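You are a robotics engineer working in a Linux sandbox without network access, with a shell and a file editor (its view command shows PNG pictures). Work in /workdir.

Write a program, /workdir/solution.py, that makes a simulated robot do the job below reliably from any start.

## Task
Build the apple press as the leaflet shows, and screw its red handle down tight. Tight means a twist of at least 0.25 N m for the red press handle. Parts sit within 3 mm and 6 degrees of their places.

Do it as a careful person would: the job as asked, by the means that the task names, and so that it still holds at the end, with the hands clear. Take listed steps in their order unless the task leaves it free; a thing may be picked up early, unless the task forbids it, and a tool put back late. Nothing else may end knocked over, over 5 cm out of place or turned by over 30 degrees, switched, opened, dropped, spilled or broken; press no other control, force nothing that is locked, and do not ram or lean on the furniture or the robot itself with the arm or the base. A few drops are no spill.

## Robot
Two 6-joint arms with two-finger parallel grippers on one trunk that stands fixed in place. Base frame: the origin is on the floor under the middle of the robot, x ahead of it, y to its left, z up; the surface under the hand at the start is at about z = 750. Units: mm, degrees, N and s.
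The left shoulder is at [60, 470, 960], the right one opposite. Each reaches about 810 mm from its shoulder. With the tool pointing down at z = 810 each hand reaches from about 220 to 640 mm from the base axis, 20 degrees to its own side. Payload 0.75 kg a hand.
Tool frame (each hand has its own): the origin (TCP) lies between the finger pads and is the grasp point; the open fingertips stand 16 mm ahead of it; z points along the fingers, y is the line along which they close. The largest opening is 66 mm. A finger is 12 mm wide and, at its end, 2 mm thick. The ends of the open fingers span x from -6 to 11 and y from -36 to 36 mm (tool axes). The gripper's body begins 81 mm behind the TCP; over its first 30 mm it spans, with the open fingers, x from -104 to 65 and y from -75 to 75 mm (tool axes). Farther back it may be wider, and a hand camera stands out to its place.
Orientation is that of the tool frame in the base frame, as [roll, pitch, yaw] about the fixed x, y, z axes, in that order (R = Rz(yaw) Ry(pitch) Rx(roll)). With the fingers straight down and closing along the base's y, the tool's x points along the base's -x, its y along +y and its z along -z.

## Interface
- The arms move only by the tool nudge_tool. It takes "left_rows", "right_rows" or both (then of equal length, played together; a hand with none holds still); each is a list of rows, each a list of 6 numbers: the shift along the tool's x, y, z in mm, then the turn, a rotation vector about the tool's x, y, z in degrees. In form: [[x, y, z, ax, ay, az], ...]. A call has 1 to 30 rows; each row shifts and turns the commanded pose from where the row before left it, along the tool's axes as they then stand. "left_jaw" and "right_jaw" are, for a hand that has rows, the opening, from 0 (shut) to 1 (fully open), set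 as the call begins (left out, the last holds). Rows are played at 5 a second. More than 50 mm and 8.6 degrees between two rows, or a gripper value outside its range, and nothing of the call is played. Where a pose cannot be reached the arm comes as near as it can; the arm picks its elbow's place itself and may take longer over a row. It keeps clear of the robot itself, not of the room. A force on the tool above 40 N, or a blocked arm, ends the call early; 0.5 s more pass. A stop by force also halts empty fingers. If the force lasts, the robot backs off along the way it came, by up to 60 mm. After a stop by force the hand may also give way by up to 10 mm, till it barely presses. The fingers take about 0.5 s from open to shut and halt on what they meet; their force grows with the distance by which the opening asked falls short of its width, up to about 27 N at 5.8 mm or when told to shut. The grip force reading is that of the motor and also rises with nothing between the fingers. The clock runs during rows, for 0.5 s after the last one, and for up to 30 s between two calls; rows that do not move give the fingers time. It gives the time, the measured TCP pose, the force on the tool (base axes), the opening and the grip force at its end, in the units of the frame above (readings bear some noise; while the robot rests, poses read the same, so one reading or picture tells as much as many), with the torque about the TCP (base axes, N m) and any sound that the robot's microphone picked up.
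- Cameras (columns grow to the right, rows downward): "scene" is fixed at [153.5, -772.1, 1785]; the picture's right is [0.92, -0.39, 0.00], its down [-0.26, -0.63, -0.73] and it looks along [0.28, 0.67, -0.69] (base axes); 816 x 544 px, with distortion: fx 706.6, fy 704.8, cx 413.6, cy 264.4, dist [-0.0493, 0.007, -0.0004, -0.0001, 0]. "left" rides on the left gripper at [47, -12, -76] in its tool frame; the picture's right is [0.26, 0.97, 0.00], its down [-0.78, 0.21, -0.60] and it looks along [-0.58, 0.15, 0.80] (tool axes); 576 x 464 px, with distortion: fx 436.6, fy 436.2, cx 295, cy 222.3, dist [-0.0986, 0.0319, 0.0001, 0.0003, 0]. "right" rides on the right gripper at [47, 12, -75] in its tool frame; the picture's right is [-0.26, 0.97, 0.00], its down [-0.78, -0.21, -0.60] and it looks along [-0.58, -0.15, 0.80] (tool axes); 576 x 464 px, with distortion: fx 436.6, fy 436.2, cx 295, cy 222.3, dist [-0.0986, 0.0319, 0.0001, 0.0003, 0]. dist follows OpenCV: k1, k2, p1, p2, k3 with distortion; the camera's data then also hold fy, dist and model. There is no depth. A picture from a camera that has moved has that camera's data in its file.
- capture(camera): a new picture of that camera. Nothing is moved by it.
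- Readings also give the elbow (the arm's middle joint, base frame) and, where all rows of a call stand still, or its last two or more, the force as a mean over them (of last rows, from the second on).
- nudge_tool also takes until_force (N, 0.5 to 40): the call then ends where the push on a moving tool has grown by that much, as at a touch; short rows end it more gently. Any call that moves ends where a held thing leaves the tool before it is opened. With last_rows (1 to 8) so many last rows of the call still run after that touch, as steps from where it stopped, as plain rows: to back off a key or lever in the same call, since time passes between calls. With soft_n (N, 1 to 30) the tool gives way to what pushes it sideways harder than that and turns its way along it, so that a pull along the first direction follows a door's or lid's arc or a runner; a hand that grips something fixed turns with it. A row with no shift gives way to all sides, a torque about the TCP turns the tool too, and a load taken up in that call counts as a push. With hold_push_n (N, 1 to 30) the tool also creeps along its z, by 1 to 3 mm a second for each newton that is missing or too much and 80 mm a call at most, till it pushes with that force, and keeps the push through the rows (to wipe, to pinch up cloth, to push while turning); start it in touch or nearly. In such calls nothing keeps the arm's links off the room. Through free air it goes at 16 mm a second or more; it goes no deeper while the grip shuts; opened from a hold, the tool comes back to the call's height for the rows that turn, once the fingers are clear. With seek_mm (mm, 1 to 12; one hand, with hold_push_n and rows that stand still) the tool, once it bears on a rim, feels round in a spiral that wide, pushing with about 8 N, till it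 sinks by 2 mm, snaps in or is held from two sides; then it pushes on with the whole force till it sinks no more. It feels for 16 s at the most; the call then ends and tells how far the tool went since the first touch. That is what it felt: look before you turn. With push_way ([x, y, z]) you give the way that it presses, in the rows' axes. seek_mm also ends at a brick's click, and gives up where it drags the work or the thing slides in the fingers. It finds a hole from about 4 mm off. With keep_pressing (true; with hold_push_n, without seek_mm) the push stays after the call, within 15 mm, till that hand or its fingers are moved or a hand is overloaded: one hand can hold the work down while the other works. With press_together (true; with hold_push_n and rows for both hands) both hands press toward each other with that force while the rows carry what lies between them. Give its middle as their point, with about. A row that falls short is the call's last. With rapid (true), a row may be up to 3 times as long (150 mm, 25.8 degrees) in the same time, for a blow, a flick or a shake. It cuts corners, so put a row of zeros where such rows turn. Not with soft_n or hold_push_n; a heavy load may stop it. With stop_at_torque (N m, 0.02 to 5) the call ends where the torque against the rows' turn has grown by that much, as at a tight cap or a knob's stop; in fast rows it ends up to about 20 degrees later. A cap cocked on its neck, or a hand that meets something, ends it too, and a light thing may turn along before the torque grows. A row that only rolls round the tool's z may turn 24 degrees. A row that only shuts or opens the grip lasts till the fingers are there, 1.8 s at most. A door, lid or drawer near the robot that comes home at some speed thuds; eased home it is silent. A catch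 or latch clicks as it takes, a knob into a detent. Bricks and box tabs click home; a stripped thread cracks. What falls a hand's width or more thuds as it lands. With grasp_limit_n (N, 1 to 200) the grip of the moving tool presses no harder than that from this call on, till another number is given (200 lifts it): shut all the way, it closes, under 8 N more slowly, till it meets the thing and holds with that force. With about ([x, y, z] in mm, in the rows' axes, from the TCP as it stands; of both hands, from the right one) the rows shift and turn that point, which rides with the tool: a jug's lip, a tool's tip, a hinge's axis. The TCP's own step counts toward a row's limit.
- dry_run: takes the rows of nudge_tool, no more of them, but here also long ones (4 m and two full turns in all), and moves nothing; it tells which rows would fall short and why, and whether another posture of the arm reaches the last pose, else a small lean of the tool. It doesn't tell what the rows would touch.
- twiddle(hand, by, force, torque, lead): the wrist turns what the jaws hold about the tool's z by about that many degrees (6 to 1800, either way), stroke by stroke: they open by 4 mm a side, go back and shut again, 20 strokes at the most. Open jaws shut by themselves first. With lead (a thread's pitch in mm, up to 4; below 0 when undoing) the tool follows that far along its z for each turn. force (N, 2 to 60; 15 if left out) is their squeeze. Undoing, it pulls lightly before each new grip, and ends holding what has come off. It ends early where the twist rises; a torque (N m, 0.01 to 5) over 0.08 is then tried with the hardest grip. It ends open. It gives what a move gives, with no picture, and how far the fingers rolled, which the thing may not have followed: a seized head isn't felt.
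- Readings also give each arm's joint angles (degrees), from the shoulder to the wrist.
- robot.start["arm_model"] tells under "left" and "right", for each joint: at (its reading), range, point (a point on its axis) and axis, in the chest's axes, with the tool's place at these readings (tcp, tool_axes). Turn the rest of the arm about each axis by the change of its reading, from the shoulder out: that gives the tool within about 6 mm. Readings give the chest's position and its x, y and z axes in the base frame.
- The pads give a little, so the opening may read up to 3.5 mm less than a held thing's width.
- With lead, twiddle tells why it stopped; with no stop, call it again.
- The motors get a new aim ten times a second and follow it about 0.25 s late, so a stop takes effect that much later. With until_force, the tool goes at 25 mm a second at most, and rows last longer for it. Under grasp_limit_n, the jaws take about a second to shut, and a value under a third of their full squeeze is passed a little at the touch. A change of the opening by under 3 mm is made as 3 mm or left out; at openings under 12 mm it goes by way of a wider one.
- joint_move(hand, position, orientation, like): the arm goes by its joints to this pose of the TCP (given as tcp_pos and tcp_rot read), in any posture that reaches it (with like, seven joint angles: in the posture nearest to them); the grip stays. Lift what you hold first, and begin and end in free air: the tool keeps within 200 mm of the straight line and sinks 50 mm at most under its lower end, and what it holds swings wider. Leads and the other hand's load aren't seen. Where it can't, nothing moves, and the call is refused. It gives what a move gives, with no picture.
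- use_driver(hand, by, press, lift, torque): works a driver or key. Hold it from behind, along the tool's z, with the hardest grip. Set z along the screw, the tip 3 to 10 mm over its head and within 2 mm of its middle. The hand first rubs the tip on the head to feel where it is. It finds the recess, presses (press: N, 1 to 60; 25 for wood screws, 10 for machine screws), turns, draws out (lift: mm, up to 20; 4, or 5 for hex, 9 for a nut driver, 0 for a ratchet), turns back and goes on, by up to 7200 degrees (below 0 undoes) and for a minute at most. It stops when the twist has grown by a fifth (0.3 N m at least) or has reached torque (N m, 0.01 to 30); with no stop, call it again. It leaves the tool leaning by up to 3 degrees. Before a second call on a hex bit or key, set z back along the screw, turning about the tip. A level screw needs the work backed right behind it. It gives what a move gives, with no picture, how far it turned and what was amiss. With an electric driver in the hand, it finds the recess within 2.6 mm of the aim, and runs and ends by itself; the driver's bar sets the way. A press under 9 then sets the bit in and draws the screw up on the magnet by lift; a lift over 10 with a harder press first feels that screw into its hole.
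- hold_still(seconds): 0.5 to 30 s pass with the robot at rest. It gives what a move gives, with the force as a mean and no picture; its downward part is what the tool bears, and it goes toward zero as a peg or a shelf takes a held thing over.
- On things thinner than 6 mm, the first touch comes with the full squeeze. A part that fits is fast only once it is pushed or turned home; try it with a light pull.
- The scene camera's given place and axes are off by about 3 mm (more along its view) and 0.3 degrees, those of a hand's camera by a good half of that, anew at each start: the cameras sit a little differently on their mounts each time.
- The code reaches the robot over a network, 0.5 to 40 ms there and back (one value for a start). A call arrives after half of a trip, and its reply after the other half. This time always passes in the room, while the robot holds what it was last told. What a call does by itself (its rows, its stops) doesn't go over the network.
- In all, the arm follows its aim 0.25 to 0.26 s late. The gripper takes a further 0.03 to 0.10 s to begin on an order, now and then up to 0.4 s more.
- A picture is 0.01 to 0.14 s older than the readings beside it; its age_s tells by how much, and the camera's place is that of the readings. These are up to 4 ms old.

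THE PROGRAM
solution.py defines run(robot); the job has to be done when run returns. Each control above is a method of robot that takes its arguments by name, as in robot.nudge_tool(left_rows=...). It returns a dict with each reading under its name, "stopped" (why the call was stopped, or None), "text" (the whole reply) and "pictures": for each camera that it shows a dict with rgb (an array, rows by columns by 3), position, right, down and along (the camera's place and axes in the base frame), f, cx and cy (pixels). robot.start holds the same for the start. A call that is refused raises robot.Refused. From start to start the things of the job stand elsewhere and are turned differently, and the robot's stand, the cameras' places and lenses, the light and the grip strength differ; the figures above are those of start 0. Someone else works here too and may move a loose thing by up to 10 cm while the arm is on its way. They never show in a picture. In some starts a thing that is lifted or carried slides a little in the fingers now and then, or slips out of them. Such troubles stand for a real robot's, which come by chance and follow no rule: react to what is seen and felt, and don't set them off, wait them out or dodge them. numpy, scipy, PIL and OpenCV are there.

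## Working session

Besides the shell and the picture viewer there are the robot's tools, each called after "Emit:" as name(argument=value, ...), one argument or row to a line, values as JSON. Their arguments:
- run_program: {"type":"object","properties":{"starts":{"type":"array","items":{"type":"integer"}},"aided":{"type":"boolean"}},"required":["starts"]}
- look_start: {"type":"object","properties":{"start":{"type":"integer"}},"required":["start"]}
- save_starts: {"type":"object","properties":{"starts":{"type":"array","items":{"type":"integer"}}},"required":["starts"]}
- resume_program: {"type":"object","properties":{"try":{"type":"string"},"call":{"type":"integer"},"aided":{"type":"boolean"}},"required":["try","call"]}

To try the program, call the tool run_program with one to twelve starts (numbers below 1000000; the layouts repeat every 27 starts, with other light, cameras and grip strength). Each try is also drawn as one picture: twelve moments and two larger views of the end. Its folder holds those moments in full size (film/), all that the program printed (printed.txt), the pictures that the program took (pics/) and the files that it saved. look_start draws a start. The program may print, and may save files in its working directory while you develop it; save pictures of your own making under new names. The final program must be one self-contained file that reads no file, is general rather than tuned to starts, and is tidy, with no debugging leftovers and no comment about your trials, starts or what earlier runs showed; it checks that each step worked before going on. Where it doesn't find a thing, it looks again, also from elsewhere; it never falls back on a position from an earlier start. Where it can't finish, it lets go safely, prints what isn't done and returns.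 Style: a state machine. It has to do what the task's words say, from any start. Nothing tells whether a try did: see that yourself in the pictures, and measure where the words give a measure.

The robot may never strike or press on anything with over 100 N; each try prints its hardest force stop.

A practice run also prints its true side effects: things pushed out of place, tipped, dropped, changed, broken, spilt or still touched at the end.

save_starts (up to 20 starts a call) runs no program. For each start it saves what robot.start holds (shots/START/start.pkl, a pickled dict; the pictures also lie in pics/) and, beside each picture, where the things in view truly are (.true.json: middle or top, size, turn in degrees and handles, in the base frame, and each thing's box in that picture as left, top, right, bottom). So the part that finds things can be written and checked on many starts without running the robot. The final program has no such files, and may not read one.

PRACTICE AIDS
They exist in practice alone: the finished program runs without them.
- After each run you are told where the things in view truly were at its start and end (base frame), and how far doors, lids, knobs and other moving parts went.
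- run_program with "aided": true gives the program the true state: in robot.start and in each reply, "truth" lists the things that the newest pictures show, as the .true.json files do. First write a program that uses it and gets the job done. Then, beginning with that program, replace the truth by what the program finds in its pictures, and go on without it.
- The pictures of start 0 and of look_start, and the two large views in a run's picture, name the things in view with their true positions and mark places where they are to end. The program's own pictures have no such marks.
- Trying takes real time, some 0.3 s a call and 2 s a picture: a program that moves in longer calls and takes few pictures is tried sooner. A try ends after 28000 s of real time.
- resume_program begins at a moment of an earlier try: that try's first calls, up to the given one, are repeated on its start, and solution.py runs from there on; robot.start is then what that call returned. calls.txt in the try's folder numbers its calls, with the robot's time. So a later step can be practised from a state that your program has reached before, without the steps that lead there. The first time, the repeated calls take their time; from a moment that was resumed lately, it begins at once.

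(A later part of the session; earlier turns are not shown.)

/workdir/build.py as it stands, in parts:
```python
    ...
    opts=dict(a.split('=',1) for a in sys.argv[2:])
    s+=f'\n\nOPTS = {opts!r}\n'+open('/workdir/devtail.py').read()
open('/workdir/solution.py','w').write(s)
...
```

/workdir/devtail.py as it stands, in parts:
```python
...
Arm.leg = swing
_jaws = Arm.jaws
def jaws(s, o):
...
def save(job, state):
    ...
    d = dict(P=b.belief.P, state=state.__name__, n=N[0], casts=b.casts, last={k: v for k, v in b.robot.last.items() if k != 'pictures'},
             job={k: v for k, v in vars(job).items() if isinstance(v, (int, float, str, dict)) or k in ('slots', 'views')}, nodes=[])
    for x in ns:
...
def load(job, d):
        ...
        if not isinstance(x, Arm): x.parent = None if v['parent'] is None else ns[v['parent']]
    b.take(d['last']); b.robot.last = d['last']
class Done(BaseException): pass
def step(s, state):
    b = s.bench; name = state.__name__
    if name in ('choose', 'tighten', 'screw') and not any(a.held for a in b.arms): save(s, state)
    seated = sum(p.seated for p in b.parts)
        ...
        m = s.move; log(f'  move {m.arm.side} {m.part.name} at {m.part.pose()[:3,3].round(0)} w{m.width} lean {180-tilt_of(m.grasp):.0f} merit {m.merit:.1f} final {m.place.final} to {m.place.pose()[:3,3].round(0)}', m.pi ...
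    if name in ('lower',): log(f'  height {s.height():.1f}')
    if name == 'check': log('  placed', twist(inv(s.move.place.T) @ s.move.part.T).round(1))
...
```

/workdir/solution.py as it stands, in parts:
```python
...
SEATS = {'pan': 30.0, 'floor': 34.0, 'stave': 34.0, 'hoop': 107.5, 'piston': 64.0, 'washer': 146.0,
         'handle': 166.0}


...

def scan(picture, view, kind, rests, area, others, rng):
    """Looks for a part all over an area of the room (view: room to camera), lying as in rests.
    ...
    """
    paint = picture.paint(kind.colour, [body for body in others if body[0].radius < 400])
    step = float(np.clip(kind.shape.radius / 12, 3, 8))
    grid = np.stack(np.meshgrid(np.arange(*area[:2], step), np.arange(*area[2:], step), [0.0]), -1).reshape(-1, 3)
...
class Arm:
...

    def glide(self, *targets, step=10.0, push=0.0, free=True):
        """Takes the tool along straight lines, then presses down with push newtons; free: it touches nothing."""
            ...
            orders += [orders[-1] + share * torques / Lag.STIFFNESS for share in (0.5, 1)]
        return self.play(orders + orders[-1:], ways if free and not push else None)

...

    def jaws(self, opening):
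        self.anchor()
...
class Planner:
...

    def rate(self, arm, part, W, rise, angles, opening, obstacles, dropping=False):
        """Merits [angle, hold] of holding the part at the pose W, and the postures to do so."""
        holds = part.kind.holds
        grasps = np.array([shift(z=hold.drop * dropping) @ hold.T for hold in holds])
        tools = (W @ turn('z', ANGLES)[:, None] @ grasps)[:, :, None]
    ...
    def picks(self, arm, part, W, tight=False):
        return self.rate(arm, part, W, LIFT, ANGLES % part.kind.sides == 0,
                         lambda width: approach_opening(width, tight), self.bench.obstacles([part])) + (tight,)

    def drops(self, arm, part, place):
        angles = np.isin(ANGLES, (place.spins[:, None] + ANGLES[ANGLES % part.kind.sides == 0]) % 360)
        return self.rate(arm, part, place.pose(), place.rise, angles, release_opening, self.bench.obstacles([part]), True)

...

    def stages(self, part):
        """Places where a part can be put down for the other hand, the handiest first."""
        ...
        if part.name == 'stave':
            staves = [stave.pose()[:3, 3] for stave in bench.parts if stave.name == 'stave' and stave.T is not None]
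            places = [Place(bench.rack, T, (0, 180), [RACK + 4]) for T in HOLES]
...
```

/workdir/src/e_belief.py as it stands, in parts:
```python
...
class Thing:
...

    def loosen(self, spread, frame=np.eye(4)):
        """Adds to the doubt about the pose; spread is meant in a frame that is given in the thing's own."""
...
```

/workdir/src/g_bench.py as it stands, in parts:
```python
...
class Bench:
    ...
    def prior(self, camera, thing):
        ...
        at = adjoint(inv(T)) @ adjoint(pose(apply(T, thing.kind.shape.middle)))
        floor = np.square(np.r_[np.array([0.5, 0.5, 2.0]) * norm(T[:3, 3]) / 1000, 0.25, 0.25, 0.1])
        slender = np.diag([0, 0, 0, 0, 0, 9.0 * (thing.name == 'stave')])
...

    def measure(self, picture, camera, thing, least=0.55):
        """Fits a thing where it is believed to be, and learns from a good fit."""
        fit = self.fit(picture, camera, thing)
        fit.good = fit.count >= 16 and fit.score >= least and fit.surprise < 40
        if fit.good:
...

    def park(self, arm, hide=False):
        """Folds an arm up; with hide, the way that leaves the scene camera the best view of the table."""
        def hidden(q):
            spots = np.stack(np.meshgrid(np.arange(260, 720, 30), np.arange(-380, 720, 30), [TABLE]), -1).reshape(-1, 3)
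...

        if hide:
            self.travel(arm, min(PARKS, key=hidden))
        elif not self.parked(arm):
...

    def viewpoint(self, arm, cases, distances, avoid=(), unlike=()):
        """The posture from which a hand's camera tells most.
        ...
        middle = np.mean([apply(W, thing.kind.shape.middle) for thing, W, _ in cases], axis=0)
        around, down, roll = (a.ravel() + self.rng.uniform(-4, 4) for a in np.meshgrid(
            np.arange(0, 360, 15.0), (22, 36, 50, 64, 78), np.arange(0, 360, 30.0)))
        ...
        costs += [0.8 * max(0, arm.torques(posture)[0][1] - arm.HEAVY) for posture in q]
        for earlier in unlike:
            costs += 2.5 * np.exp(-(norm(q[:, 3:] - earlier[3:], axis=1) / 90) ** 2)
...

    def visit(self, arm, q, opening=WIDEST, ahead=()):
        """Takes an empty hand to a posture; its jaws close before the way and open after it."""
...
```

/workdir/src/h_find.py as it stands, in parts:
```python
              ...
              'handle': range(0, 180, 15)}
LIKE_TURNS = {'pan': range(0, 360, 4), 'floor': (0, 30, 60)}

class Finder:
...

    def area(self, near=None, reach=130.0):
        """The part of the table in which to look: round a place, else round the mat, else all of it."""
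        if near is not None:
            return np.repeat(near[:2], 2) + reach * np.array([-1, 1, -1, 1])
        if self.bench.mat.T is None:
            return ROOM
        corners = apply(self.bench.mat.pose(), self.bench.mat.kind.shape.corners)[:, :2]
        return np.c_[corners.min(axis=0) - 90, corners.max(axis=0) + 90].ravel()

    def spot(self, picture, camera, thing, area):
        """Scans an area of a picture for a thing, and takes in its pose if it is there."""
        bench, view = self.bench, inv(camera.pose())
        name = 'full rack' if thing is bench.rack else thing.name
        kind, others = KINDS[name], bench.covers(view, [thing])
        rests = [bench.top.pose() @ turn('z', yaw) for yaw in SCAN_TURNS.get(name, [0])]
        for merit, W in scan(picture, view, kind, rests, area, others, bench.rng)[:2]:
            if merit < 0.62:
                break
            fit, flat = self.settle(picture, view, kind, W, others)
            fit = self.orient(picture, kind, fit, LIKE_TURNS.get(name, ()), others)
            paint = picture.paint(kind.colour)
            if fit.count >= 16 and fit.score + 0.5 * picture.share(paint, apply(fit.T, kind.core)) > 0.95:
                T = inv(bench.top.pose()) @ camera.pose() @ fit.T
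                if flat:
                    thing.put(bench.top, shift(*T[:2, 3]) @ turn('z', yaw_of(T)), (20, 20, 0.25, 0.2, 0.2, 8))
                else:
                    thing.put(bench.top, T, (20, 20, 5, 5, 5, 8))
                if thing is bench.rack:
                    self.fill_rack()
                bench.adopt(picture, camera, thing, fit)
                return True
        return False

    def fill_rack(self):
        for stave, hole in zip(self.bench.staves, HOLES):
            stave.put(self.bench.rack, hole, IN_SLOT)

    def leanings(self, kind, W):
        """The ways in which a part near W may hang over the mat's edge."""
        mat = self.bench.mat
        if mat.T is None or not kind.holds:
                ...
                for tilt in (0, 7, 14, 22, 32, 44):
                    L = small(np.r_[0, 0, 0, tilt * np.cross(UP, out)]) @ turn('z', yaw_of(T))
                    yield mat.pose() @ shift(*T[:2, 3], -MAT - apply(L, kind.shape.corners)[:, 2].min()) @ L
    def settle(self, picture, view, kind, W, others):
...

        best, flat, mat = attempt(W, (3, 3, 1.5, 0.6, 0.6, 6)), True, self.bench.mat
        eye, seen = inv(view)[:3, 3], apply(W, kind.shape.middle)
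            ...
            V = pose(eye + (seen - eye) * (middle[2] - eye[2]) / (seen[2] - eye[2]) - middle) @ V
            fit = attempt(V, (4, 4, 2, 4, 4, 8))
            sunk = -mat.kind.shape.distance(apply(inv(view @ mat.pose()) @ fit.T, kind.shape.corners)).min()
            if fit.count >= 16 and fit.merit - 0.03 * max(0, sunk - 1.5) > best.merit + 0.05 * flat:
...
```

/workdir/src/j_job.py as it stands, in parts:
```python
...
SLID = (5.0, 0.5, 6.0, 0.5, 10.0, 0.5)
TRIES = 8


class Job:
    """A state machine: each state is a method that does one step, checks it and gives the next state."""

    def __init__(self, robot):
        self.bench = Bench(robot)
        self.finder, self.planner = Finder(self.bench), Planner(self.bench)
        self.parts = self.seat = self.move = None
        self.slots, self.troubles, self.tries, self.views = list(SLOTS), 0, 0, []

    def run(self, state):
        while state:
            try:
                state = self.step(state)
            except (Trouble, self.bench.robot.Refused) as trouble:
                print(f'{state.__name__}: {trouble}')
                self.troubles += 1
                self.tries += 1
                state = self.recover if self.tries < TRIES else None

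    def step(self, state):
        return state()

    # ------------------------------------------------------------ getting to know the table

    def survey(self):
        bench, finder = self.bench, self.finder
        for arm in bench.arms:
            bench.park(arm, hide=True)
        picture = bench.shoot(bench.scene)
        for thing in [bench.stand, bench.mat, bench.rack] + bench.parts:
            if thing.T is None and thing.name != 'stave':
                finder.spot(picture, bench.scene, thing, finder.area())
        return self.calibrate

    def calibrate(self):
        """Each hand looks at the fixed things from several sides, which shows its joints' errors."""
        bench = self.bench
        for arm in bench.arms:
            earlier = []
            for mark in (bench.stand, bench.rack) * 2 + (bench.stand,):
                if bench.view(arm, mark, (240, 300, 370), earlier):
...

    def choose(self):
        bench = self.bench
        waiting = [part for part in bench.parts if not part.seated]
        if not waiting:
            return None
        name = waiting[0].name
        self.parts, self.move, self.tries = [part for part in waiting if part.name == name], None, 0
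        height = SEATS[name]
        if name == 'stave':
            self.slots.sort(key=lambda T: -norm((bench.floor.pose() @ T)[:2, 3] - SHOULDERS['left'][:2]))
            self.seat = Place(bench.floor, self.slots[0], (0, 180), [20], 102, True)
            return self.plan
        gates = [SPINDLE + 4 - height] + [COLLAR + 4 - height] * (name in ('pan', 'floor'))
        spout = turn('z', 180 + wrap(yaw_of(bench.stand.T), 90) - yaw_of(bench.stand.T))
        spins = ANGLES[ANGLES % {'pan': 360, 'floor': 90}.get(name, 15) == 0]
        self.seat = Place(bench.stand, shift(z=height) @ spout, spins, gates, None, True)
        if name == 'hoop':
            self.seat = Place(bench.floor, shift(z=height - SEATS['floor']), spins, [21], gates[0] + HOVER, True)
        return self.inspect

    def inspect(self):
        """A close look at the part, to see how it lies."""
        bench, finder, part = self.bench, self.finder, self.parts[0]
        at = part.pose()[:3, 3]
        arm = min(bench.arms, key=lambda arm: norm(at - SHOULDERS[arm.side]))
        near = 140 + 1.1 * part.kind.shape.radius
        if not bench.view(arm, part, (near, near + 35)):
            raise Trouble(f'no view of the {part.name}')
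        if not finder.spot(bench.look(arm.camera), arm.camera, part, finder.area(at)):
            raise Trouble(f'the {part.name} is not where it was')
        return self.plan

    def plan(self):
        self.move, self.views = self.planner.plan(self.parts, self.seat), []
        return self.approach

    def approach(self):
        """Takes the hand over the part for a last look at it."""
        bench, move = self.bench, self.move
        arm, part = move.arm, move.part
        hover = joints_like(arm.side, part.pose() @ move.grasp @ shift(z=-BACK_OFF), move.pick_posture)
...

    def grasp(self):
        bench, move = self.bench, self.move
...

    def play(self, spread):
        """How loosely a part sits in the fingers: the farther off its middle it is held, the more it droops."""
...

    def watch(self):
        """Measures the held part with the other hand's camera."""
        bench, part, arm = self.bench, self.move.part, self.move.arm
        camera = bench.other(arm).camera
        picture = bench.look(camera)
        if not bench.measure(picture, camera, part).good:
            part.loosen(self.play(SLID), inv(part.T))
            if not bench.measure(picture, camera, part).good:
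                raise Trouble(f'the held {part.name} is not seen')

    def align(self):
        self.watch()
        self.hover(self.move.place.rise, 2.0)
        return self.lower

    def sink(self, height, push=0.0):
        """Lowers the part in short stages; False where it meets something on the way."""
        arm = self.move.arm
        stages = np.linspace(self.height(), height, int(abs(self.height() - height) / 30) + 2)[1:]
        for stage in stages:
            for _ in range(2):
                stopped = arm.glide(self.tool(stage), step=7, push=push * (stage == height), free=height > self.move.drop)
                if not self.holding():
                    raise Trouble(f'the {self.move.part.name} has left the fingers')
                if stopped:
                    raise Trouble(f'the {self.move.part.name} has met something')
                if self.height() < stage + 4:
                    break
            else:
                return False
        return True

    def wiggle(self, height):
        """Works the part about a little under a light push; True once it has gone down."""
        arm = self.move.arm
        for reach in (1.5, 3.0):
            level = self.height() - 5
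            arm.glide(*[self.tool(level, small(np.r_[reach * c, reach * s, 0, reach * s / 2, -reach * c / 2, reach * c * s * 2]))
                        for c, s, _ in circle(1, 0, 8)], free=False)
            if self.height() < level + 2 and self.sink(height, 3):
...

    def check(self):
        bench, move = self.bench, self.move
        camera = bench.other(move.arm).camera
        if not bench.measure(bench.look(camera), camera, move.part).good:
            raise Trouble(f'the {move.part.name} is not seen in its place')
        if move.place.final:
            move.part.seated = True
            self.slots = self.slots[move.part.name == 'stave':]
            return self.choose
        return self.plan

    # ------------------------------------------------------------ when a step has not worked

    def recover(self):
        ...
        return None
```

View /workdir/v/a.png

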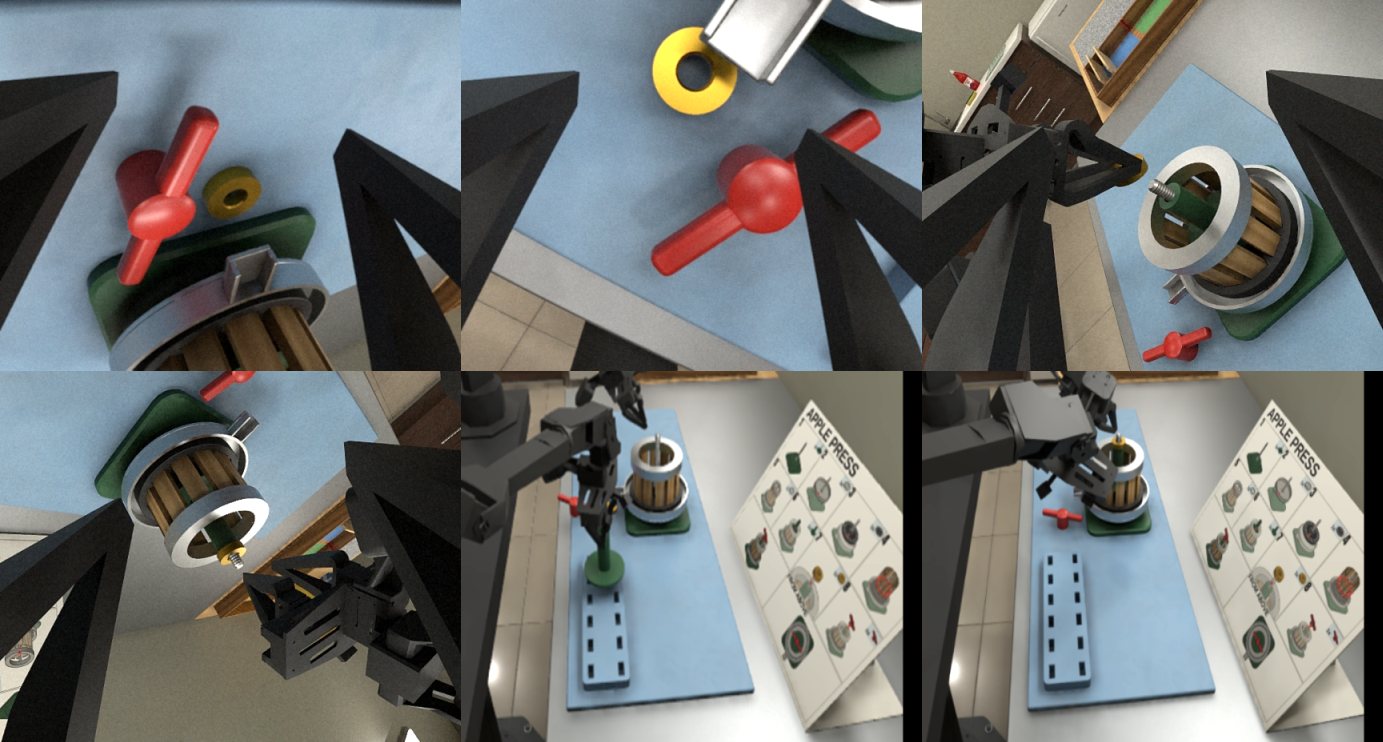

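```bash
cd /workdir && cat > p4.py <<'E'
from ed import rep
rep('b_', "'handle': 166.0}", "'handle': 166.0}\nSCREWED, PITCH = 156.0, 1.75")
rep('f_', '''    def jaws(self, opening):''', '''    def roll(self, frame, start, end, **options):
        """Rolls the tool about the z axis of a frame; gives the twist (N m) that it then bears against the roll."""
        stopped = self.glide(*[frame @ turn('z', a) for a in np.linspace(start, end, 5)[1:]], free=False, **options)
        return np.inf if stopped else -self.torque @ self.pose()[:3, 2]

    def jaws(self, opening):''',
 "def glide(self, *targets, step=10.0, push=0.0, free=True):", "def glide(self, *targets, step=10.0, push=0.0, free=True, **options):",
 "return self.play(orders + orders[-1:], ways if free and not push else None)", "return self.play(orders + orders[-1:], ways if free and not push else None, **options)")
rep('g_', "floor = np.square(np.r_[np.array([0.5, 0.5, 2.0]) * norm(T[:3, 3]) / 1000, 0.25, 0.25, 0.1])",
 "floor = np.square(np.r_[np.array([0.5, 0.5, 2.0]) * max(0.25, norm(T[:3, 3]) / 1000), 0.25, 0.25, 0.1])",
 "def measure(self, picture, camera, thing, least=0.55):", "def measure(self, picture, camera, thing, least=0.55, fewest=16):",
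 "fit.good = fit.count >= 16 and", "fit.good = fit.count >= fewest and",
'''    def viewpoint(self, arm, cases''', '''    def outlooks(self, arm, point, distances, downs, avoid=()):
        """Free postures in which a hand's camera faces a point, and what it costs to go to each."""
        around, down, roll = (a.ravel() + self.rng.uniform(-4, 4) for a in np.meshgrid(
            np.arange(0, 360, 15.0), downs, np.arange(0, 360, 30.0)))
        aims = pose(point) @ turn('z', around) @ turn('y', 90 + down) @ turn('z', roll)
        tools = np.concatenate([aims @ shift(z=-d) @ turn('x', 2.0) @ inv(arm.camera.T) for d in distances])
        q = np.concatenate([joints_for(arm.side, tools, flip) for flip in (False, True)])
        q = self.rng.permutation(q[(arm.slack(q) > 4) & (np.abs(q[:, 3]) < 120)])[:260]
        q = q[self.clearance(arm, q, self.obstacles() + list(avoid), WIDEST) > MARGIN + 6] if len(q) else q
        strain = [max(0, arm.torques(posture)[0][1] - arm.HEAVY) for posture in q]
        return q, norm((q - arm.q) * [1, 1, 1, 0.5, 0.5, 0.3], axis=1) ** 0.5 / 40 + 0.8 * np.array(strain)

    def viewpoint(self, arm, cases''')
s=open('src/g_bench.py').read()
a=s.index("        around, down, roll = (a.ravel()", s.index('def viewpoint')); b=s.index("        for earlier in unlike:")
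s=s[:a]+'''        avoid = list(avoid) + [body for _, _, bodies in cases for body in bodies]
        q, costs = self.outlooks(arm, middle, distances, (22, 36, 50, 64, 78), avoid)
        if not len(q):
            return None
        if self.clearance(arm, arm.q[None], self.obstacles() + avoid, WIDEST)[0] > MARGIN + 6:
            q, costs = np.vstack([arm.q, q]), np.r_[0, costs]
'''+s[b:]
s=s.replace('''    def visit(self, arm''','''    def nearer(self, point):
        return min(self.arms, key=lambda arm: norm(point - SHOULDERS[arm.side]))

    def overlook(self, point, distances=(280, 340)):
        """Takes the nearer hand's camera steeply over a point, and gives it; None if it cannot get there."""
        arm = self.nearer(point)
        q, costs = self.outlooks(arm, point, distances, (56, 68, 80))
        if not len(q):
            return None
        if self.clearance(self.other(arm), self.other(arm).q[None], [(Shape().solid(circle(130, 0) + point, circle(130, 300) + point), np.eye(4))])[0] < 0:
            self.park(self.other(arm))
        self.visit(arm, q[(costs + 0.3 * self.rng.random(len(q))).argmin()])
        return arm.camera

    def visit(self, arm''')
s=s.replace("""        if self.clearance(self.other(arm), self.other(arm).q[None], [(Shape().solid(circle(130, 0) + point, circle(130, 300) + point), np.eye(4))])[0] < 0:
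            self.park(self.other(arm))
""","""        if norm((self.other(arm).pose()[:3, 3] - point)[:2]) < 200:
            self.park(self.other(arm))
""")
s=s.replace('''    def park(self, arm, hide=False):
        """Folds an arm up; with hide, the way that leaves the scene camera the best view of the table."""
''','''    def park(self, arm, rank=None):
        """Folds an arm up; with rank 0, 1, ... the way that leaves the scene camera its best, next best, ... view."""
''').replace('''        if hide:
            self.travel(arm, min(PARKS, key=hidden))''','''        if rank is not None:
            self.travel(arm, sorted(PARKS, key=hidden)[rank])''')
open('src/g_bench.py','w').write(s)

rep('h_', '''LIKE_TURNS =''', '''TOPPLED = {'stave': [turn('y', 90), turn('x', 90)], 'piston': [turn('y', 111.8)], 'washer': [turn('y', 90)],
           'handle': [turn('x', 90), turn('y', 173)], 'pan': [turn('x', 180)], 'floor': [turn('x', 164)]}
LIKE_TURNS =''')
s=open('src/h_find.py').read()
a=s.index("    def area(self"); b=s.index("    def fill_rack")
s=s[:a]+'''    def area(self, near=None, reach=130.0):
        """The part of the table in which to look: all of it till the mat is known, then round the mat and near."""
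        area = ROOM
        if self.bench.mat.T is not None:
            corners = apply(self.bench.mat.pose(), self.bench.mat.kind.shape.corners)[:, :2]
            area = np.c_[corners.min(axis=0) - (40, 120), corners.max(axis=0) + 120].ravel()
        if near is None:
            return area
        return np.clip(np.repeat(near[:2], 2) + reach * np.array([-1, 1, -1, 1]), area[[0, 0, 2, 2]] - [0, -9] * 2,
                       area[[1, 1, 3, 3]] - [9, 0] * 2)

    def rests(self, thing, name, toppled):
        """The ways in which a thing may lie, as poses over the room's origin."""
        ways = [turn('z', yaw) for yaw in SCAN_TURNS.get(name, [0])]
        for way in TOPPLED.get(name, []) * toppled:
            way = shift(z=-apply(way, thing.kind.shape.corners)[:, 2].min()) @ way
            ways += [turn('z', yaw) @ way for yaw in range(0, 180 if name in ('stave', 'washer') else 360, 12)]
        rests = [self.bench.top.pose() @ way for way in ways]
        if thing.parent is self.bench.top and tilt_of(thing.T) > 3:
            rests.append(shift(*-thing.pose()[:2, 3]) @ thing.pose())
        return rests

    def spot(self, picture, camera, thing, area, toppled=False, least=0.95):
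        """Scans an area of a picture for a thing, and takes in its pose if it is there."""
        bench, view = self.bench, inv(camera.pose())
        name = 'full rack' if thing is bench.rack and thing.T is None else thing.name
        kind = KINDS[name]
        others = bench.covers(view, [thing] + [part for part in bench.parts if part.parent is thing])
        paint = picture.paint(kind.colour, [body for body in others if body[0].radius < 400])
        found = []
        for merit, W in scan(picture, view, kind, self.rests(thing, name, toppled), area, paint, others, bench.rng)[:3]:
            if merit > 0.62 and not any(best > merit + 0.3 for best, _, _ in found):
                fit, flat = self.settle(picture, view, kind, W, others)
                fit = self.orient(picture, kind, fit, LIKE_TURNS.get(name, ()), others)
                if fit.count >= 16:
                    found.append((fit.score + 0.5 * picture.share(paint, apply(fit.T, kind.core)), fit, flat))
        merit, fit, flat = max(found, key=lambda place: place[0], default=(0, None, None))
        if merit < least:
            return False
        T = inv(bench.top.pose()) @ camera.pose() @ fit.T
        if flat and tilt_of(T) < 3:
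            thing.put(bench.top, shift(*T[:2, 3]) @ turn('z', yaw_of(T)), (20, 20, 0.25, 0.2, 0.2, 8))
        else:
            thing.put(bench.top, T, (20, 20, 5, 5, 5, 8))
        if name == 'full rack':
            self.fill_rack()
        bench.adopt(picture, camera, thing, fit)
        return True

    def review(self, picture, camera, near, but):
        """Checks the loose parts round a place; True if one of them is found to have been moved."""
        moved = False
        for part in self.bench.parts:
            if part is not but and part.parent in (self.bench.top, self.bench.mat):
                was = part.pose()[:3, 3]
                if norm((was - near)[:2]) < 170 + part.kind.shape.radius and not self.bench.measure(picture, camera, part).good:
                    self.spot(picture, camera, part, self.area(was), least=1.15)
                    moved = moved or norm(part.pose()[:3, 3] - was) > 6
        return moved

    def tour(self, near=None):
        """Pictures of the table, each with its camera: of a likely place, then of all, then of piece by piece."""
        bench = self.bench
        area = self.area()
        spots = [np.array([x, y, TABLE]) for x in np.arange(area[0] + 80, area[1] - 60, 150)
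                 for y in np.arange(area[2] + 130, area[3] - 60, 160)]
        if near is not None:
            near = np.r_[near[:2], TABLE]
            spots = [near] + sorted(spots + [near], key=lambda spot: norm(spot - near))
        for k, spot in enumerate(spots):
            if k == (near is not None):
                for rank in range(2):
                    for arm in bench.arms:
                        bench.park(arm, rank)
                    yield bench.shoot(bench.scene), bench.scene
            camera = bench.overlook(spot)
            if camera:
                yield bench.look(camera), camera

'''+s[b:]
s=s.replace("L = small(np.r_[0, 0, 0, tilt * np.cross(UP, out)]) @ turn('z', yaw_of(T))",
 "L = small(np.r_[0, 0, 0, tilt * np.cross(UP, out)]) @ (turn('z', yaw_of(T)) if tilt_of(T) < 50 else pose(R=T[:3, :3]))")
s=s.replace('''            fit = attempt(V, (4, 4, 2, 4, 4, 8))
''','''            if tilt_of(V) < 50 and unit(eye - middle) @ V[:3, 2] < 0.2:
                continue
            fit = attempt(V, (4, 4, 2, 4, 4, 8))
''').replace("attempt(W, (3, 3, 1.5, 0.6, 0.6, 6)), True","attempt(W, (3, 3, 1.5, 0.6, 0.6, 6) if tilt_of(W) < 3 else (3, 3, 3, 4, 4, 4)), True")
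open('src/h_find.py','w').write(s)
rep('c_', "def scan(picture, view, kind, rests, area, others, rng):", "def scan(picture, view, kind, rests, area, paint, others, rng):",
 "    paint = picture.paint(kind.colour, [body for body in others if body[0].radius < 400])\n", "")

rep('i_', '''    def rate(self, arm, part, W, rise, angles, opening, obstacles, dropping=False):
        """Merits [angle, hold] of holding the part at the pose W, and the postures to do so."""
        holds = part.kind.holds
''', '''    def rate(self, arm, part, holds, W, rise, angles, opening, dropping=False):
        """Merits [angle, hold] of holding the part at the pose W, and the postures to do so."""
        obstacles = self.bench.obstacles([part])
''', '''        return self.rate(arm, part, W, LIFT, ANGLES % part.kind.sides == 0,
                         lambda width: approach_opening(width, tight), self.bench.obstacles([part])) + (tight,)
''', '''        return self.rate(arm, part, part.kind.holds, W, LIFT, ANGLES % part.kind.sides == 0,
                         lambda width: approach_opening(width, tight)) + (tight,)
''', "return self.rate(arm, part, place.pose(), place.rise, angles, release_opening, self.bench.obstacles([part]), True)",
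"return self.rate(arm, part, part.kind.holds, place.pose(), place.rise, angles, release_opening, True)",
'''    def stages(self, part):''', '''    def onward(self, move, places):
        """How a move can go on to the first of these places that the part, as it now sits in the fingers, can reach."""
        arm, part = move.arm, move.part
        hold = Hold(inv(part.T), move.width + 1.5, 0.0, move.drop)
        for place in places:
            merits, postures = self.rate(arm, part, [hold], place.pose(), place.rise, np.isin(ANGLES, place.spins),
                                         release_opening, True)
            merits = merits[:, 0] - np.nan_to_num(np.abs(postures[:, 0] - arm.q).max(axis=1)) / 40
            a = merits.argmax()
            if np.isfinite(merits[a]):
                return Move(arm, part, hold._replace(width=move.width), move.opening, (None, postures[a, 0]),
                            place.spun(ANGLES[a]), merits[a])
        return None

    def stages(self, part):''',
"staves = [stave.pose()[:3, 3] for stave in bench.parts if stave.name == 'stave' and stave.T is not None]",
"staves = [stave.pose()[:3, 3] for stave in bench.staves if stave.T is not None]")

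s=open('src/j_job.py').read()
a=s.index("class Job:"); b=s.index("    def calibrate")
s=s[:a]+'''class Job:
    """A state machine: each state is a method that does one step, checks it and gives the next state."""

    def __init__(self, robot):
        self.bench = Bench(robot)
        self.finder, self.planner = Finder(self.bench), Planner(self.bench)
        self.part = self.seat = self.move = self.near = None
        self.slots, self.troubles, self.tries, self.views = list(SLOTS), 0, 0, []
        self.tight = False

    def run(self, state):
        while state:
            try:
                state = self.step(state)
            except (Trouble, self.bench.robot.Refused) as trouble:
                print(f'{state.__name__}: {trouble}')
                self.troubles += 1
                self.tries += 1
                state = self.recover if self.tries < TRIES else self.give_up if self.tries < TRIES + 4 else None
        undone = [part.name for part in self.bench.parts if not part.seated]
        if undone:
            print('Not in place: ' + ', '.join(undone) + '.')
        print('The press is built and its handle is tight.' if self.tight else 'The handle is not screwed tight.')

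    def step(self, state):
        return state()

    # ------------------------------------------------------------ getting to know the table

    def survey(self):
        bench, finder = self.bench, self.finder
        fixed = [bench.stand, bench.mat, bench.rack]
        for picture, camera in finder.tour():
            for thing in fixed + bench.parts:
                if thing.T is None and thing.name != 'stave':
                    finder.spot(picture, camera, thing, finder.area())
            if all(thing.T is not None for thing in fixed):
                return self.calibrate
        raise Trouble('the stand, the mat or the rack is not found')

'''+s[b:]
a=s.index("    def choose"); b=s.index("    def grasp")
s=s[:a]+'''    def choose(self):
        bench = self.bench
        waiting = [part for part in bench.parts if not part.seated]
        self.move, self.tries, self.views = None, 0, []
        if not waiting:
            return self.screw
        self.part = waiting[0]
        name, height = self.part.name, SEATS[self.part.name]
        if name == 'stave':
            self.slots.sort(key=lambda T: -norm((bench.floor.pose() @ T)[:2, 3] - SHOULDERS['left'][:2]))
            self.seat = Place(bench.floor, self.slots[0], (0, 180), [20], 102, True)
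            return self.plan
        gates = [SPINDLE + 4 - height] + [COLLAR + 4 - height] * (name in ('pan', 'floor'))
        spout = turn('z', 180 + wrap(yaw_of(bench.stand.T), 90) - yaw_of(bench.stand.T))
        spins = ANGLES[ANGLES % {'pan': 360, 'floor': 90}.get(name, 15) == 0]
        self.seat = Place(bench.stand, shift(z=height) @ spout, spins, gates, None, True)
        if name == 'hoop':
            self.seat = Place(bench.floor, shift(z=height - SEATS['floor']), spins, [21], gates[0] + HOVER, True)
        return self.inspect if self.part.T is not None else self.search

    def inspect(self):
        """A close look at the part, to see how it lies and what lies by it."""
        bench, finder, part = self.bench, self.finder, self.part
        at = part.pose()[:3, 3]
        arm, near = bench.nearer(at), 140 + 1.1 * part.kind.shape.radius
        if bench.view(arm, part, (near, near + 35), self.views):
            self.views.append(arm.q)
            picture = bench.look(arm.camera)
            finder.review(picture, arm.camera, at, part)
            if part.parent is bench.rack:
                if bench.measure(picture, arm.camera, part).good:
                    return self.plan
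            elif finder.spot(picture, arm.camera, part, finder.area(at), tilt_of(part.pose()) > 50):
                return self.plan
        self.near, part.T = at, None
        return self.search

    def search(self):
        """Looks for a part whose place is not known."""
        finder = self.finder
        self.spend()
        for picture, camera in finder.tour(self.near):
            if finder.spot(picture, camera, self.part, finder.area(), True, 1.05):
                self.views = []
                return self.inspect
        raise Trouble(f'the {self.part.name} is not found')

    def spend(self):
        """Counts a try at the present part."""
        self.tries += 1
        if self.tries >= TRIES:
            raise Trouble(f'too many tries at the {self.part.name}')

    def plan(self):
        self.spend()
        parts = [part for part in self.bench.parts if part.name == self.part.name and not part.seated]
        strays = [part for part in parts if part.parent is not self.bench.rack]
        self.move = self.planner.plan(strays or parts, self.seat)
        self.part, self.views = self.move.part, []
        return self.approach

    def approach(self):
        """Takes the hand over the part for a last look at it."""
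        bench, finder, move = self.bench, self.finder, self.move
        arm, part = move.arm, move.part
        at = part.pose()[:3, 3]
        hover = joints_like(arm.side, part.pose() @ move.grasp @ shift(z=-BACK_OFF), move.pick_posture)
        wide = bench.clearance(arm, hover[None], bench.obstacles(), WIDEST)[0] > 8
        bench.visit(arm, hover, WIDEST if wide else move.opening, [move.pick_posture])
        picture = bench.look(arm.camera)
        if not bench.measure(picture, arm.camera, part).good:
            raise Trouble(f'the {part.name} is not where it was')
        return self.plan if finder.review(picture, arm.camera, at, part) else self.grasp

'''+s[b:]
a=s.index("    def watch"); b=s.index("    def sink")
s=s[:a]+'''    def watch(self):
        """Measures the held part with the other hand's camera and, if that shows little of it, with the hand's own."""
        bench, part, arm = self.bench, self.move.part, self.move.arm
        pictures, seen = {}, 0
        for slid in (False, True):
            if slid:
                part.loosen(self.play(SLID), inv(part.T))
            for camera in [bench.other(arm).camera] + [arm.camera] * int(arm.opening > 15):
                if seen < 65:
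                    pictures[camera] = pictures.get(camera) or bench.look(camera)
                    fit = bench.measure(pictures[camera], camera, part, *((0.66, 36) if slid else (0.55, 24)))
                    seen += fit.count * fit.good
            if seen:
                return pictures[bench.other(arm).camera]
        raise Trouble(f'the held {part.name} is not seen')

    def align(self):
        bench, move = self.bench, self.move
        picture = self.watch()
        slid = twist(move.part.T @ move.grasp)
        crowded = not move.place.final and self.finder.review(picture, bench.other(move.arm).camera,
                                                              move.place.pose()[:3, 3], move.part)
        if crowded or norm(slid[3:]) > 8 or norm(twist(move.grasp @ move.part.T)[:3]) > 6:
            return self.redirect
        self.hover(move.place.rise, 2.0)
        return self.lower

    def redirect(self):
        """Finds the way on for the part as it now sits in the fingers: to its seat or, after many tries, aside."""
        move, bench = self.move, self.bench
        self.spend()
        seats = [self.seat] * (move.arm is bench.left and move.place.final and len(self.views) < 4)
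        onward = self.planner.onward(move, seats) or self.planner.onward(move, self.planner.stages(move.part))
        if onward is None:
            raise Trouble(f'no place for the held {move.part.name}')
        self.move = onward
        return self.carry

'''+s[b:]
a=s.index("    def check(self)")
s=s[:a]+'''    def check(self):
        """Looks whether the part is in its place; from elsewhere too, if it does not seem so."""
        bench, part, place = self.bench, self.move.part, self.move.place
        arm, views = bench.other(self.move.arm), []
        for attempt in range(3):
            if attempt:
                part.put(place.parent, place.T, (1, 1, 5, 3, 3, 3))
                bench.park(bench.other(arm))
                bench.view(arm, part, (200, 250, 310), views)
            views.append(arm.q)
            good = bench.measure(bench.look(arm.camera), arm.camera, part).good
            off = twist(inv(place.T) @ part.T)
            if good and abs(off[2]) < 3.2 and norm(off[3:5]) < 4:
                break
            arm = bench.other(arm) if attempt else arm
        else:
            raise Trouble(f'the {part.name} is not in its place')
        if part.name == 'stave':
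            part.put(place.parent, place.T, IN_SLOT)
        if not place.final:
            return self.plan
        part.seated = True
        self.slots = self.slots[part.name == 'stave':]
        return self.choose

    # ------------------------------------------------------------ the handle

    def fork(self):
        """The tool's pose, unrolled, with its open fingers astride the handle; it leans only as far as it must."""
        left = self.bench.left
        at = apply(self.bench.handle.pose(), (0, 0, BAR))
        out = at - SHOULDERS['left']
        for lean in range(0, 31, 2):
            F = pose(at) @ turn('z', np.arctan2(out[1], out[0]) / RAD) @ turn('y', 180 - lean)
            F = F @ shift(z=35 * np.sin(lean * RAD) - 2)
            if left.slack(joints_for('left', np.array([F, F @ shift(z=-OVER_BAR)]), False)).min() > 14 - lean / 3:
                return F
        raise Trouble('the handle is out of reach')

    def astride(self, F):
        """The roll at which the fingers can go down on both sides of the bar, a little short of it."""
        x, y, _ = self.bench.handle.pose()[:3, 0] @ F[:3, :3]
        return wrap(np.arctan2(y, x) / RAD + 60 - SHORT - STROKE_END + 160, 180) + STROKE_END - 160

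    def rolled(self, F):
        return yaw_of(inv(F) @ self.bench.left.pose())

    def gap(self):
        """Looks at the handle; gives its height over the washer."""
        bench = self.bench
        for arm in bench.arms:
            if bench.measure(bench.look(arm.camera), arm.camera, bench.handle, 0.6, 30).good:
                return (inv(bench.stand.pose()) @ bench.handle.pose())[2, 3] - SCREWED
        raise Trouble('the handle is not seen on the spindle')

    def screw(self):
        """Takes the open hand over the handle."""
        bench = self.bench
        F = self.fork()
        bench.visit(bench.left, joints_for('left', F @ turn('z', self.astride(F)) @ shift(z=-OVER_BAR), False))
        return self.stroke

    def stroke(self):
        """Half a turn: the fingers go down astride the bar and push it round; near the end, step by step."""
        bench, arm, handle = self.bench, self.bench.left, self.bench.handle
        gap, F = self.gap(), self.fork()
        self.strokes += 1
        if self.strokes > STROKES:
            self.tries = TRIES
            raise Trouble('the handle does not go down')
        start = at = self.rolled(F) + wrap(self.astride(F) - self.rolled(F), 180)
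        arm.settle(F @ turn('z', at) @ shift(z=-OVER_BAR), F @ turn('z', at), within=2)
        borne = 0.0
        while at < STROKE_END and borne < TWIST:
            step = 3 if borne > 0.2 else 12 if gap < 1.8 else 360
            at, before = min(at + step, STROKE_END), at
            borne = arm.roll(F, before, at, stop_at_torque=TWIST)
        at = self.rolled(F)
        turned = max(0, at - start - SHORT)
        T = inv(bench.stand.pose()) @ handle.pose()
        handle.put(bench.stand, shift(z=T[2, 3] - PITCH * turned / 360) @ turn('z', yaw_of(T) - turned), (0.3, 0.3, 0.6, 1, 1, 8))
        arm.glide(F @ turn('z', at - SHORT), F @ turn('z', at - SHORT) @ shift(z=-OVER_BAR))
        if TWIST <= borne < np.inf:
            return self.finish
        F = self.fork()
        arm.roll(F @ shift(z=-OVER_BAR), at - SHORT, self.astride(F))
        return self.stroke

    def finish(self):
        gap = self.gap()
        if gap > 2.5:
            raise Trouble(f'the handle is stiff {gap:.0f} mm over the washer')
        self.tight = True
        return self.withdraw

    def withdraw(self):
        for arm in self.bench.arms:
            self.bench.park(arm)
        return None

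    # ------------------------------------------------------------ when a step has not worked

    def back_off(self, arm):
        """Draws an empty hand back along its fingers, if it is close to something."""
        if self.bench.clearance(arm, arm.q[None], self.bench.obstacles())[0] < 10:
            arm.glide(arm.pose() @ shift(z=-BACK_OFF), step=6)

    def recover(self):
        """Gets the hands free, and goes on from what is known now."""
        bench, move, part = self.bench, self.move, self.part
        if self.tight:
            return self.withdraw
        if part is None:
            return self.survey
        if move and move.arm.held and self.holding():
            if self.height() < move.place.rise - 5 and self.views:
                move.arm.glide(shift(z=move.place.rise - self.height()) @ move.arm.pose(), step=7)
            part.loosen(self.play(IN_HAND), inv(part.T))
            return self.redirect
        self.views = []
        if move and move.arm.opening < move.opening - 2 and not move.arm.held:
            move.arm.jaws(move.opening if part.parent is not move.place.parent else move.arm.opening)
        if move and move.arm.held:
            self.near, part.T, move.arm.held = part.pose()[:3, 3], None, None
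        for arm in bench.arms:
            self.back_off(arm)
        if part.seated:
            part.loosen((0, 0, 1, 0, 0, 30))
            return self.screw
        return self.inspect if part.T is not None else self.search

    def give_up(self):
        """Puts down what is held, as low over a free place as can be, and withdraws."""
        move = self.move
        if move and move.arm.held and self.holding():
            self.move = self.planner.onward(move, self.planner.stages(move.part))
            if self.move:
                self.bench.travel(move.arm, joints_like(move.arm.side, self.tool(self.move.place.rise), self.move.place_posture))
                self.sink(self.move.drop)
                self.release()
        for arm in self.bench.arms:
            self.back_off(arm)
        return self.withdraw
'''
s=s.replace("TRIES = 8\n","TRIES, STROKES = 16, 24\nOVER_BAR, SHORT, STROKE_END, TWIST = 42.0, 30.0, 120.0, 0.55\n").replace("        self.tight = False\n","        self.strokes, self.tight = 0, False\n")
open('src/j_job.py','w').write(s)
rep('devtail.py', "if name in ('choose', 'tighten', 'screw') and", "if name in ('choose', 'search', 'inspect') and (name == 'choose' or s.tries) and",
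  "'slots', 'views')}, nodes=[])", "'slots', 'views', 'near')}, nodes=[], part=ref(job.part), seat=job.seat and dict(vars(job.seat), parent=ref(job.seat.parent)))",
  "    b.take(d['last'])", "    if d.get('seat'):\n        job.part = ns[d['part']]; job.seat = Place(None, None, [0], [0]); vars(job.seat).update(d['seat'], parent=ns[d['seat']['parent']])\n    b.take(d['last'])",
  "    if name in ('lower',):", "    if name == 'stroke': T = inv(b.stand.pose()) @ b.handle.pose(); log(f'  handle z {T[2,3]:.1f} yaw {yaw_of(T):.0f}')\n    if name in ('lower',):",
  "_jaws = Arm.jaws", "_roll = Arm.roll\ndef roll(s, F, a, c, **k):\n    r = _roll(s, F, a, c, **k); log(f'  roll {a:.0f} {c:.0f} twist {r:.2f}'); return r\nArm.roll = roll\n_jaws = Arm.jaws")
E
python3 p4.py && python3 build.py && python3 -m pyflakes solution.py 2>/dev/null | head; sed -i 's/b.park(arm, hide=True)//' t18.py; sed -i 's/def capture(camera): return/def hold_still(seconds): return start(i)\n        def capture(camera): return/; s/    for a,q in zip(b.arms,d\[.q.\]): a.read=q; a.correct(np.zeros(24))/    b.take=lambda r:None\n&/' t18.py; python3 t18.py 0 1 4 6 7 8 11
```

```text
2029 lines
0  stand:0.83 mat:0.80 rack:0.91 pan:0.82(4,1) floor:0.82(7,-0) hoop:0.94(2) piston:0.92(1) washer:0.66/t44 handle:0.91 15.6
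1  stand:0.87 mat:0.89 rack:0.84 pan:0.75(8,1) floor:0.86(9,-0) hoop:0.98(12) piston:0.78/t14(8) washer:0.95 handle:0.78 16.1
4  stand:0.84 mat:0.88 rack:0.83 pan:0.78(7,-0) floor:0.83/t9(3,0) hoop:1.00(7) piston:0.83(6) washer:0.77/t32 handle:0.94 18.3
6  stand:0.80 mat:0.91 rack:0.81 pan:0.83(12,8) floor:0.82(17,0) hoop:0.95(11) piston:0.92(10) washer:0.72/t36 handle:0.97 16.1
7  stand:0.83 mat:0.88 rack:0.79 pan:0.79(6,-0) floor:0.80(7,-0) hoop:0.99(6) piston:0.88(6) washer:0.71 handle:0.92 14.0
8  stand:0.77 mat:0.80 rack:0.74 pan:0.82(0,-1) floor:0.79(3,-30) hoop:0.98(1) piston:0.88/t13(6) washer:0.92 handle:0.94 13.5
11  stand:0.84 mat:0.82 rack:0.88 pan:0.82(12,5) floor:0.85(13,1) hoop:0.94(8) piston:0.89(7) washer:0.91/t25 handle:0.93 13.7
```

```bash
cd /workdir && cat > p5.py <<'E'
from ed import rep
rep('e_', "    def loosen(self", '''    def lose(self):
        """Forgets the pose; gives the place where the thing was last believed to be."""
        at = self.pose()[:3, 3]
        self.parent = self.T = None
        return at

    def loosen(self''')
rep('j_', "        self.near, part.T = at, None\n", "        self.near = part.lose()\n",
"self.near, part.T, move.arm.held = part.pose()[:3, 3], None, None", "self.near, move.arm.held = part.lose(), None",
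'''        if move and move.arm.opening < move.opening - 2 and not move.arm.held:
            move.arm.jaws(move.opening if part.parent is not move.place.parent else move.arm.opening)
''', '',
"if crowded or norm(slid[3:]) > 8 or norm(twist(move.grasp @ move.part.T)[:3]) > 6:", "if crowded or norm(slid[:3]) > 5 or norm(slid[3:]) > 8:",
'''        for arm in bench.arms:
            if bench.measure(bench.look(arm.camera), arm.camera, bench.handle, 0.6, 30).good:
                return (inv(bench.stand.pose()) @ bench.handle.pose())[2, 3] - SCREWED
        raise Trouble('the handle is not seen on the spindle')
''', '''        if not any([bench.measure(bench.look(arm.camera), arm.camera, bench.handle, 0.6, 30).good for arm in bench.arms]):
            raise Trouble('the handle is not seen on the spindle')
        return (inv(bench.stand.pose()) @ bench.handle.pose())[2, 3] - SCREWED
''',
"self.move, self.tries, self.views = None, 0, []", "self.move, self.near, self.tries, self.views = None, None, 0, []")
s=open('src/j_job.py').read()
a=s.index("    def grasp(self)"); b=s.index("    def play(self")
s=s[:a]+'''    def take(self, opening):
        """Goes in with the jaws this wide, and shuts them on the part."""
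        move = self.move
        arm, part = move.arm, move.part
        tool = part.pose() @ move.grasp
        self.bench.open(arm, opening)
        arm.settle(tool @ shift(z=-BACK_OFF), tool @ shift(z=-22), within=2.5)
        arm.settle(tool, within=1.3)
        arm.jaws(0)
        if not move.width - 4.5 < arm.opening < move.width + 3 or arm.opening < 0.6:
            arm.jaws(opening)
            raise Trouble(f'the fingers missed the {part.name}')
        part.put(arm, inv(move.grasp), self.play(IN_HAND), move.grasp)
        arm.held, move.width = part, arm.opening
        return tool

    def grasp(self):
        self.move.arm.glide(shift(z=LIFT) @ self.take(self.move.opening), step=7)
        return self.carry

'''+s[b:]
s=s.replace('''        else:
            raise Trouble(f'the {part.name} is not in its place')
''','''        else:
            if good and norm(off[:2]) < 4 and self.tries < TRIES / 2:
                return self.reseat
            if not good or abs(off[2]) > 6:
                raise Trouble(f'the {part.name} is not in its place')
''').replace('''    # ------------------------------------------------------------ the handle
''','''    def reseat(self):
        """Takes hold of a part that has not gone all the way down, and works it home."""
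        move = self.move
        self.spend()
        opening = release_opening(move.width + 3)
        hover = move.part.pose() @ move.grasp @ shift(z=-BACK_OFF)
        self.bench.visit(move.arm, joints_like(move.arm.side, hover, move.place_posture), opening)
        self.take(opening)
        self.wiggle(move.drop / 2)
        return self.release

    # ------------------------------------------------------------ the handle
''')
open('src/j_job.py','w').write(s)
E
python3 p5.py && python3 build.py dev resume=015_start2:682 && sed -n '/def check/,/def reseat/p' src/j_job.py | head -5
```

```text
2183 lines
    def check(self):
        """Looks whether the part is in its place; from elsewhere too, if it does not seem so."""
        bench, part, place = self.bench, self.move.part, self.move.place
        arm, views = bench.other(self.move.arm), []
        for attempt in range(3):
```

Emit:
resume_program(
  try="015_start2",
  call=678,
)

```text
start 2: the program ran to its end; ended at 968 s after 5 calls; force stops 0; side effects: none; picture: runs/021_start2/film.png
truly, at the start (base frame, mm): steel juice pan middle [612.0, 459.0, 772.0], turned -108.0 degrees; black slotted floor middle [386.0, 516.0, 777.0], turned 156.0 degrees; beech stave middle [363.0, 28.0, 807.0], turned 0.0 degrees; beech stave middle [363.0, -17.0, 807.0], turned 0.0 degrees; beech stave middle [363.0, -62.0, 807.0], turned 0.0 degrees; beech stave middle [363.0, -107.0, 807.0], turned 0.0 degrees; beech stave middle [363.0, -152.0, 807.0], turned 0.0 degrees; beech stave middle [363.0, -197.0, 807.0], turned 0.0 degrees; beech stave middle [418.0, 28.0, 807.0], turned 0.0 degrees; beech stave middle [418.0, -17.0, 807.0], turned 0.0 degrees; beech stave middle [418.0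, -62.0, 807.0], turned 0.0 degrees; beech stave middle [418.0, -107.0, 807.0], turned 0.0 degrees; beech stave middle [418.0, -152.0, 807.0], turned 0.0 degrees; beech stave middle [418.0, -197.0, 807.0], turned 0.0 degrees; steel hoop middle [510.0, -40.0, 771.0], turned 83.0 degrees; green press piston middle [550.0, -190.0, 803.0], turned -153.0 degrees
truly, at the end (base frame, mm): steel juice pan middle [519.0, 181.0, 802.0], turned -92.0 degrees; black slotted floor middle [533.0, 180.0, 811.0], turned 178.0 degrees; beech stave middle [531.0, 128.0, 841.0], turned 88.0 degrees; beech stave middle [577.0, 152.0, 841.0], turned -32.0 degrees; beech stave middle [561.0, 224.0, 841.0], turned 58.0 degrees; beech stave middle [535.0, 232.0, 841.0], turned 87.0 degrees; beech stave middle [579.0, 204.0, 841.0], turned 27.0 degrees; beech stave middle [557.0, 134.0, 841.0], turned 118.0 degrees; beech stave middle [505.0, 136.0, 841.0], turned 58.0 degrees; beech stave middle [487.0, 156.0, 841.0], turned 28.0 degrees; beech stave middle [481.0, 182.0, 841.0], turned -2.0 degrees; beech stave middle [509.0, 226.0, 841.0], turned -62.0 degrees; steel hoop middle [532.0, 180.0, 879.0], turned 108.0 degrees; green press piston middle [532.0, 180.0, 867.0], turned -123.0 degrees; brass thrust washer middle [533.0, 180.0, 912.0], turned 23.0 degrees; red press handle middle [393.0, 147.0, 777.0], turned 148.0 degrees
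Traceback (most recent call last):
  File "solution.py", line 2179, in run
    else: job.run(state)
          ~~~~~~~^^^^^^^
  File "solution.py", line 1630, in run
    state = self.step(state)
  File "solution.py", line 2154, in step
    nxt = state()
  File "solution.py", line 1702, in inspect
    elif finder.spot(picture, arm.camera, part, finder.area(at), tilt_of(part.pose()) > 50):
         ~~~~~~~~~~~^^^^^^^^^^^^^^^^^^^^^^^^^^^^^^^^^^^^^^^^^^^^^^^^^^^^^^^^^^^^^^^^^^^^^^^
  File "solution.py", line 1339, in spot
    for merit, W in scan(picture, view, kind, self.rests(thing, name, toppled), area, paint, others, bench.rng)[:3]:
                                              ~~~~~~~~~~^^^^^^^^^^^^^^^^^^^^^^
  File "solution.py", line 1323, in rests
    for way in TOPPLED.get(name, []) * toppled:
               ~~~~~~~~~~~~~~~~~~~~~~^~~~~~~~~
TypeError: can't multiply sequence by non-int of type 'numpy.bool'

seated 17 troubles 2 real 12 cpu 1
```

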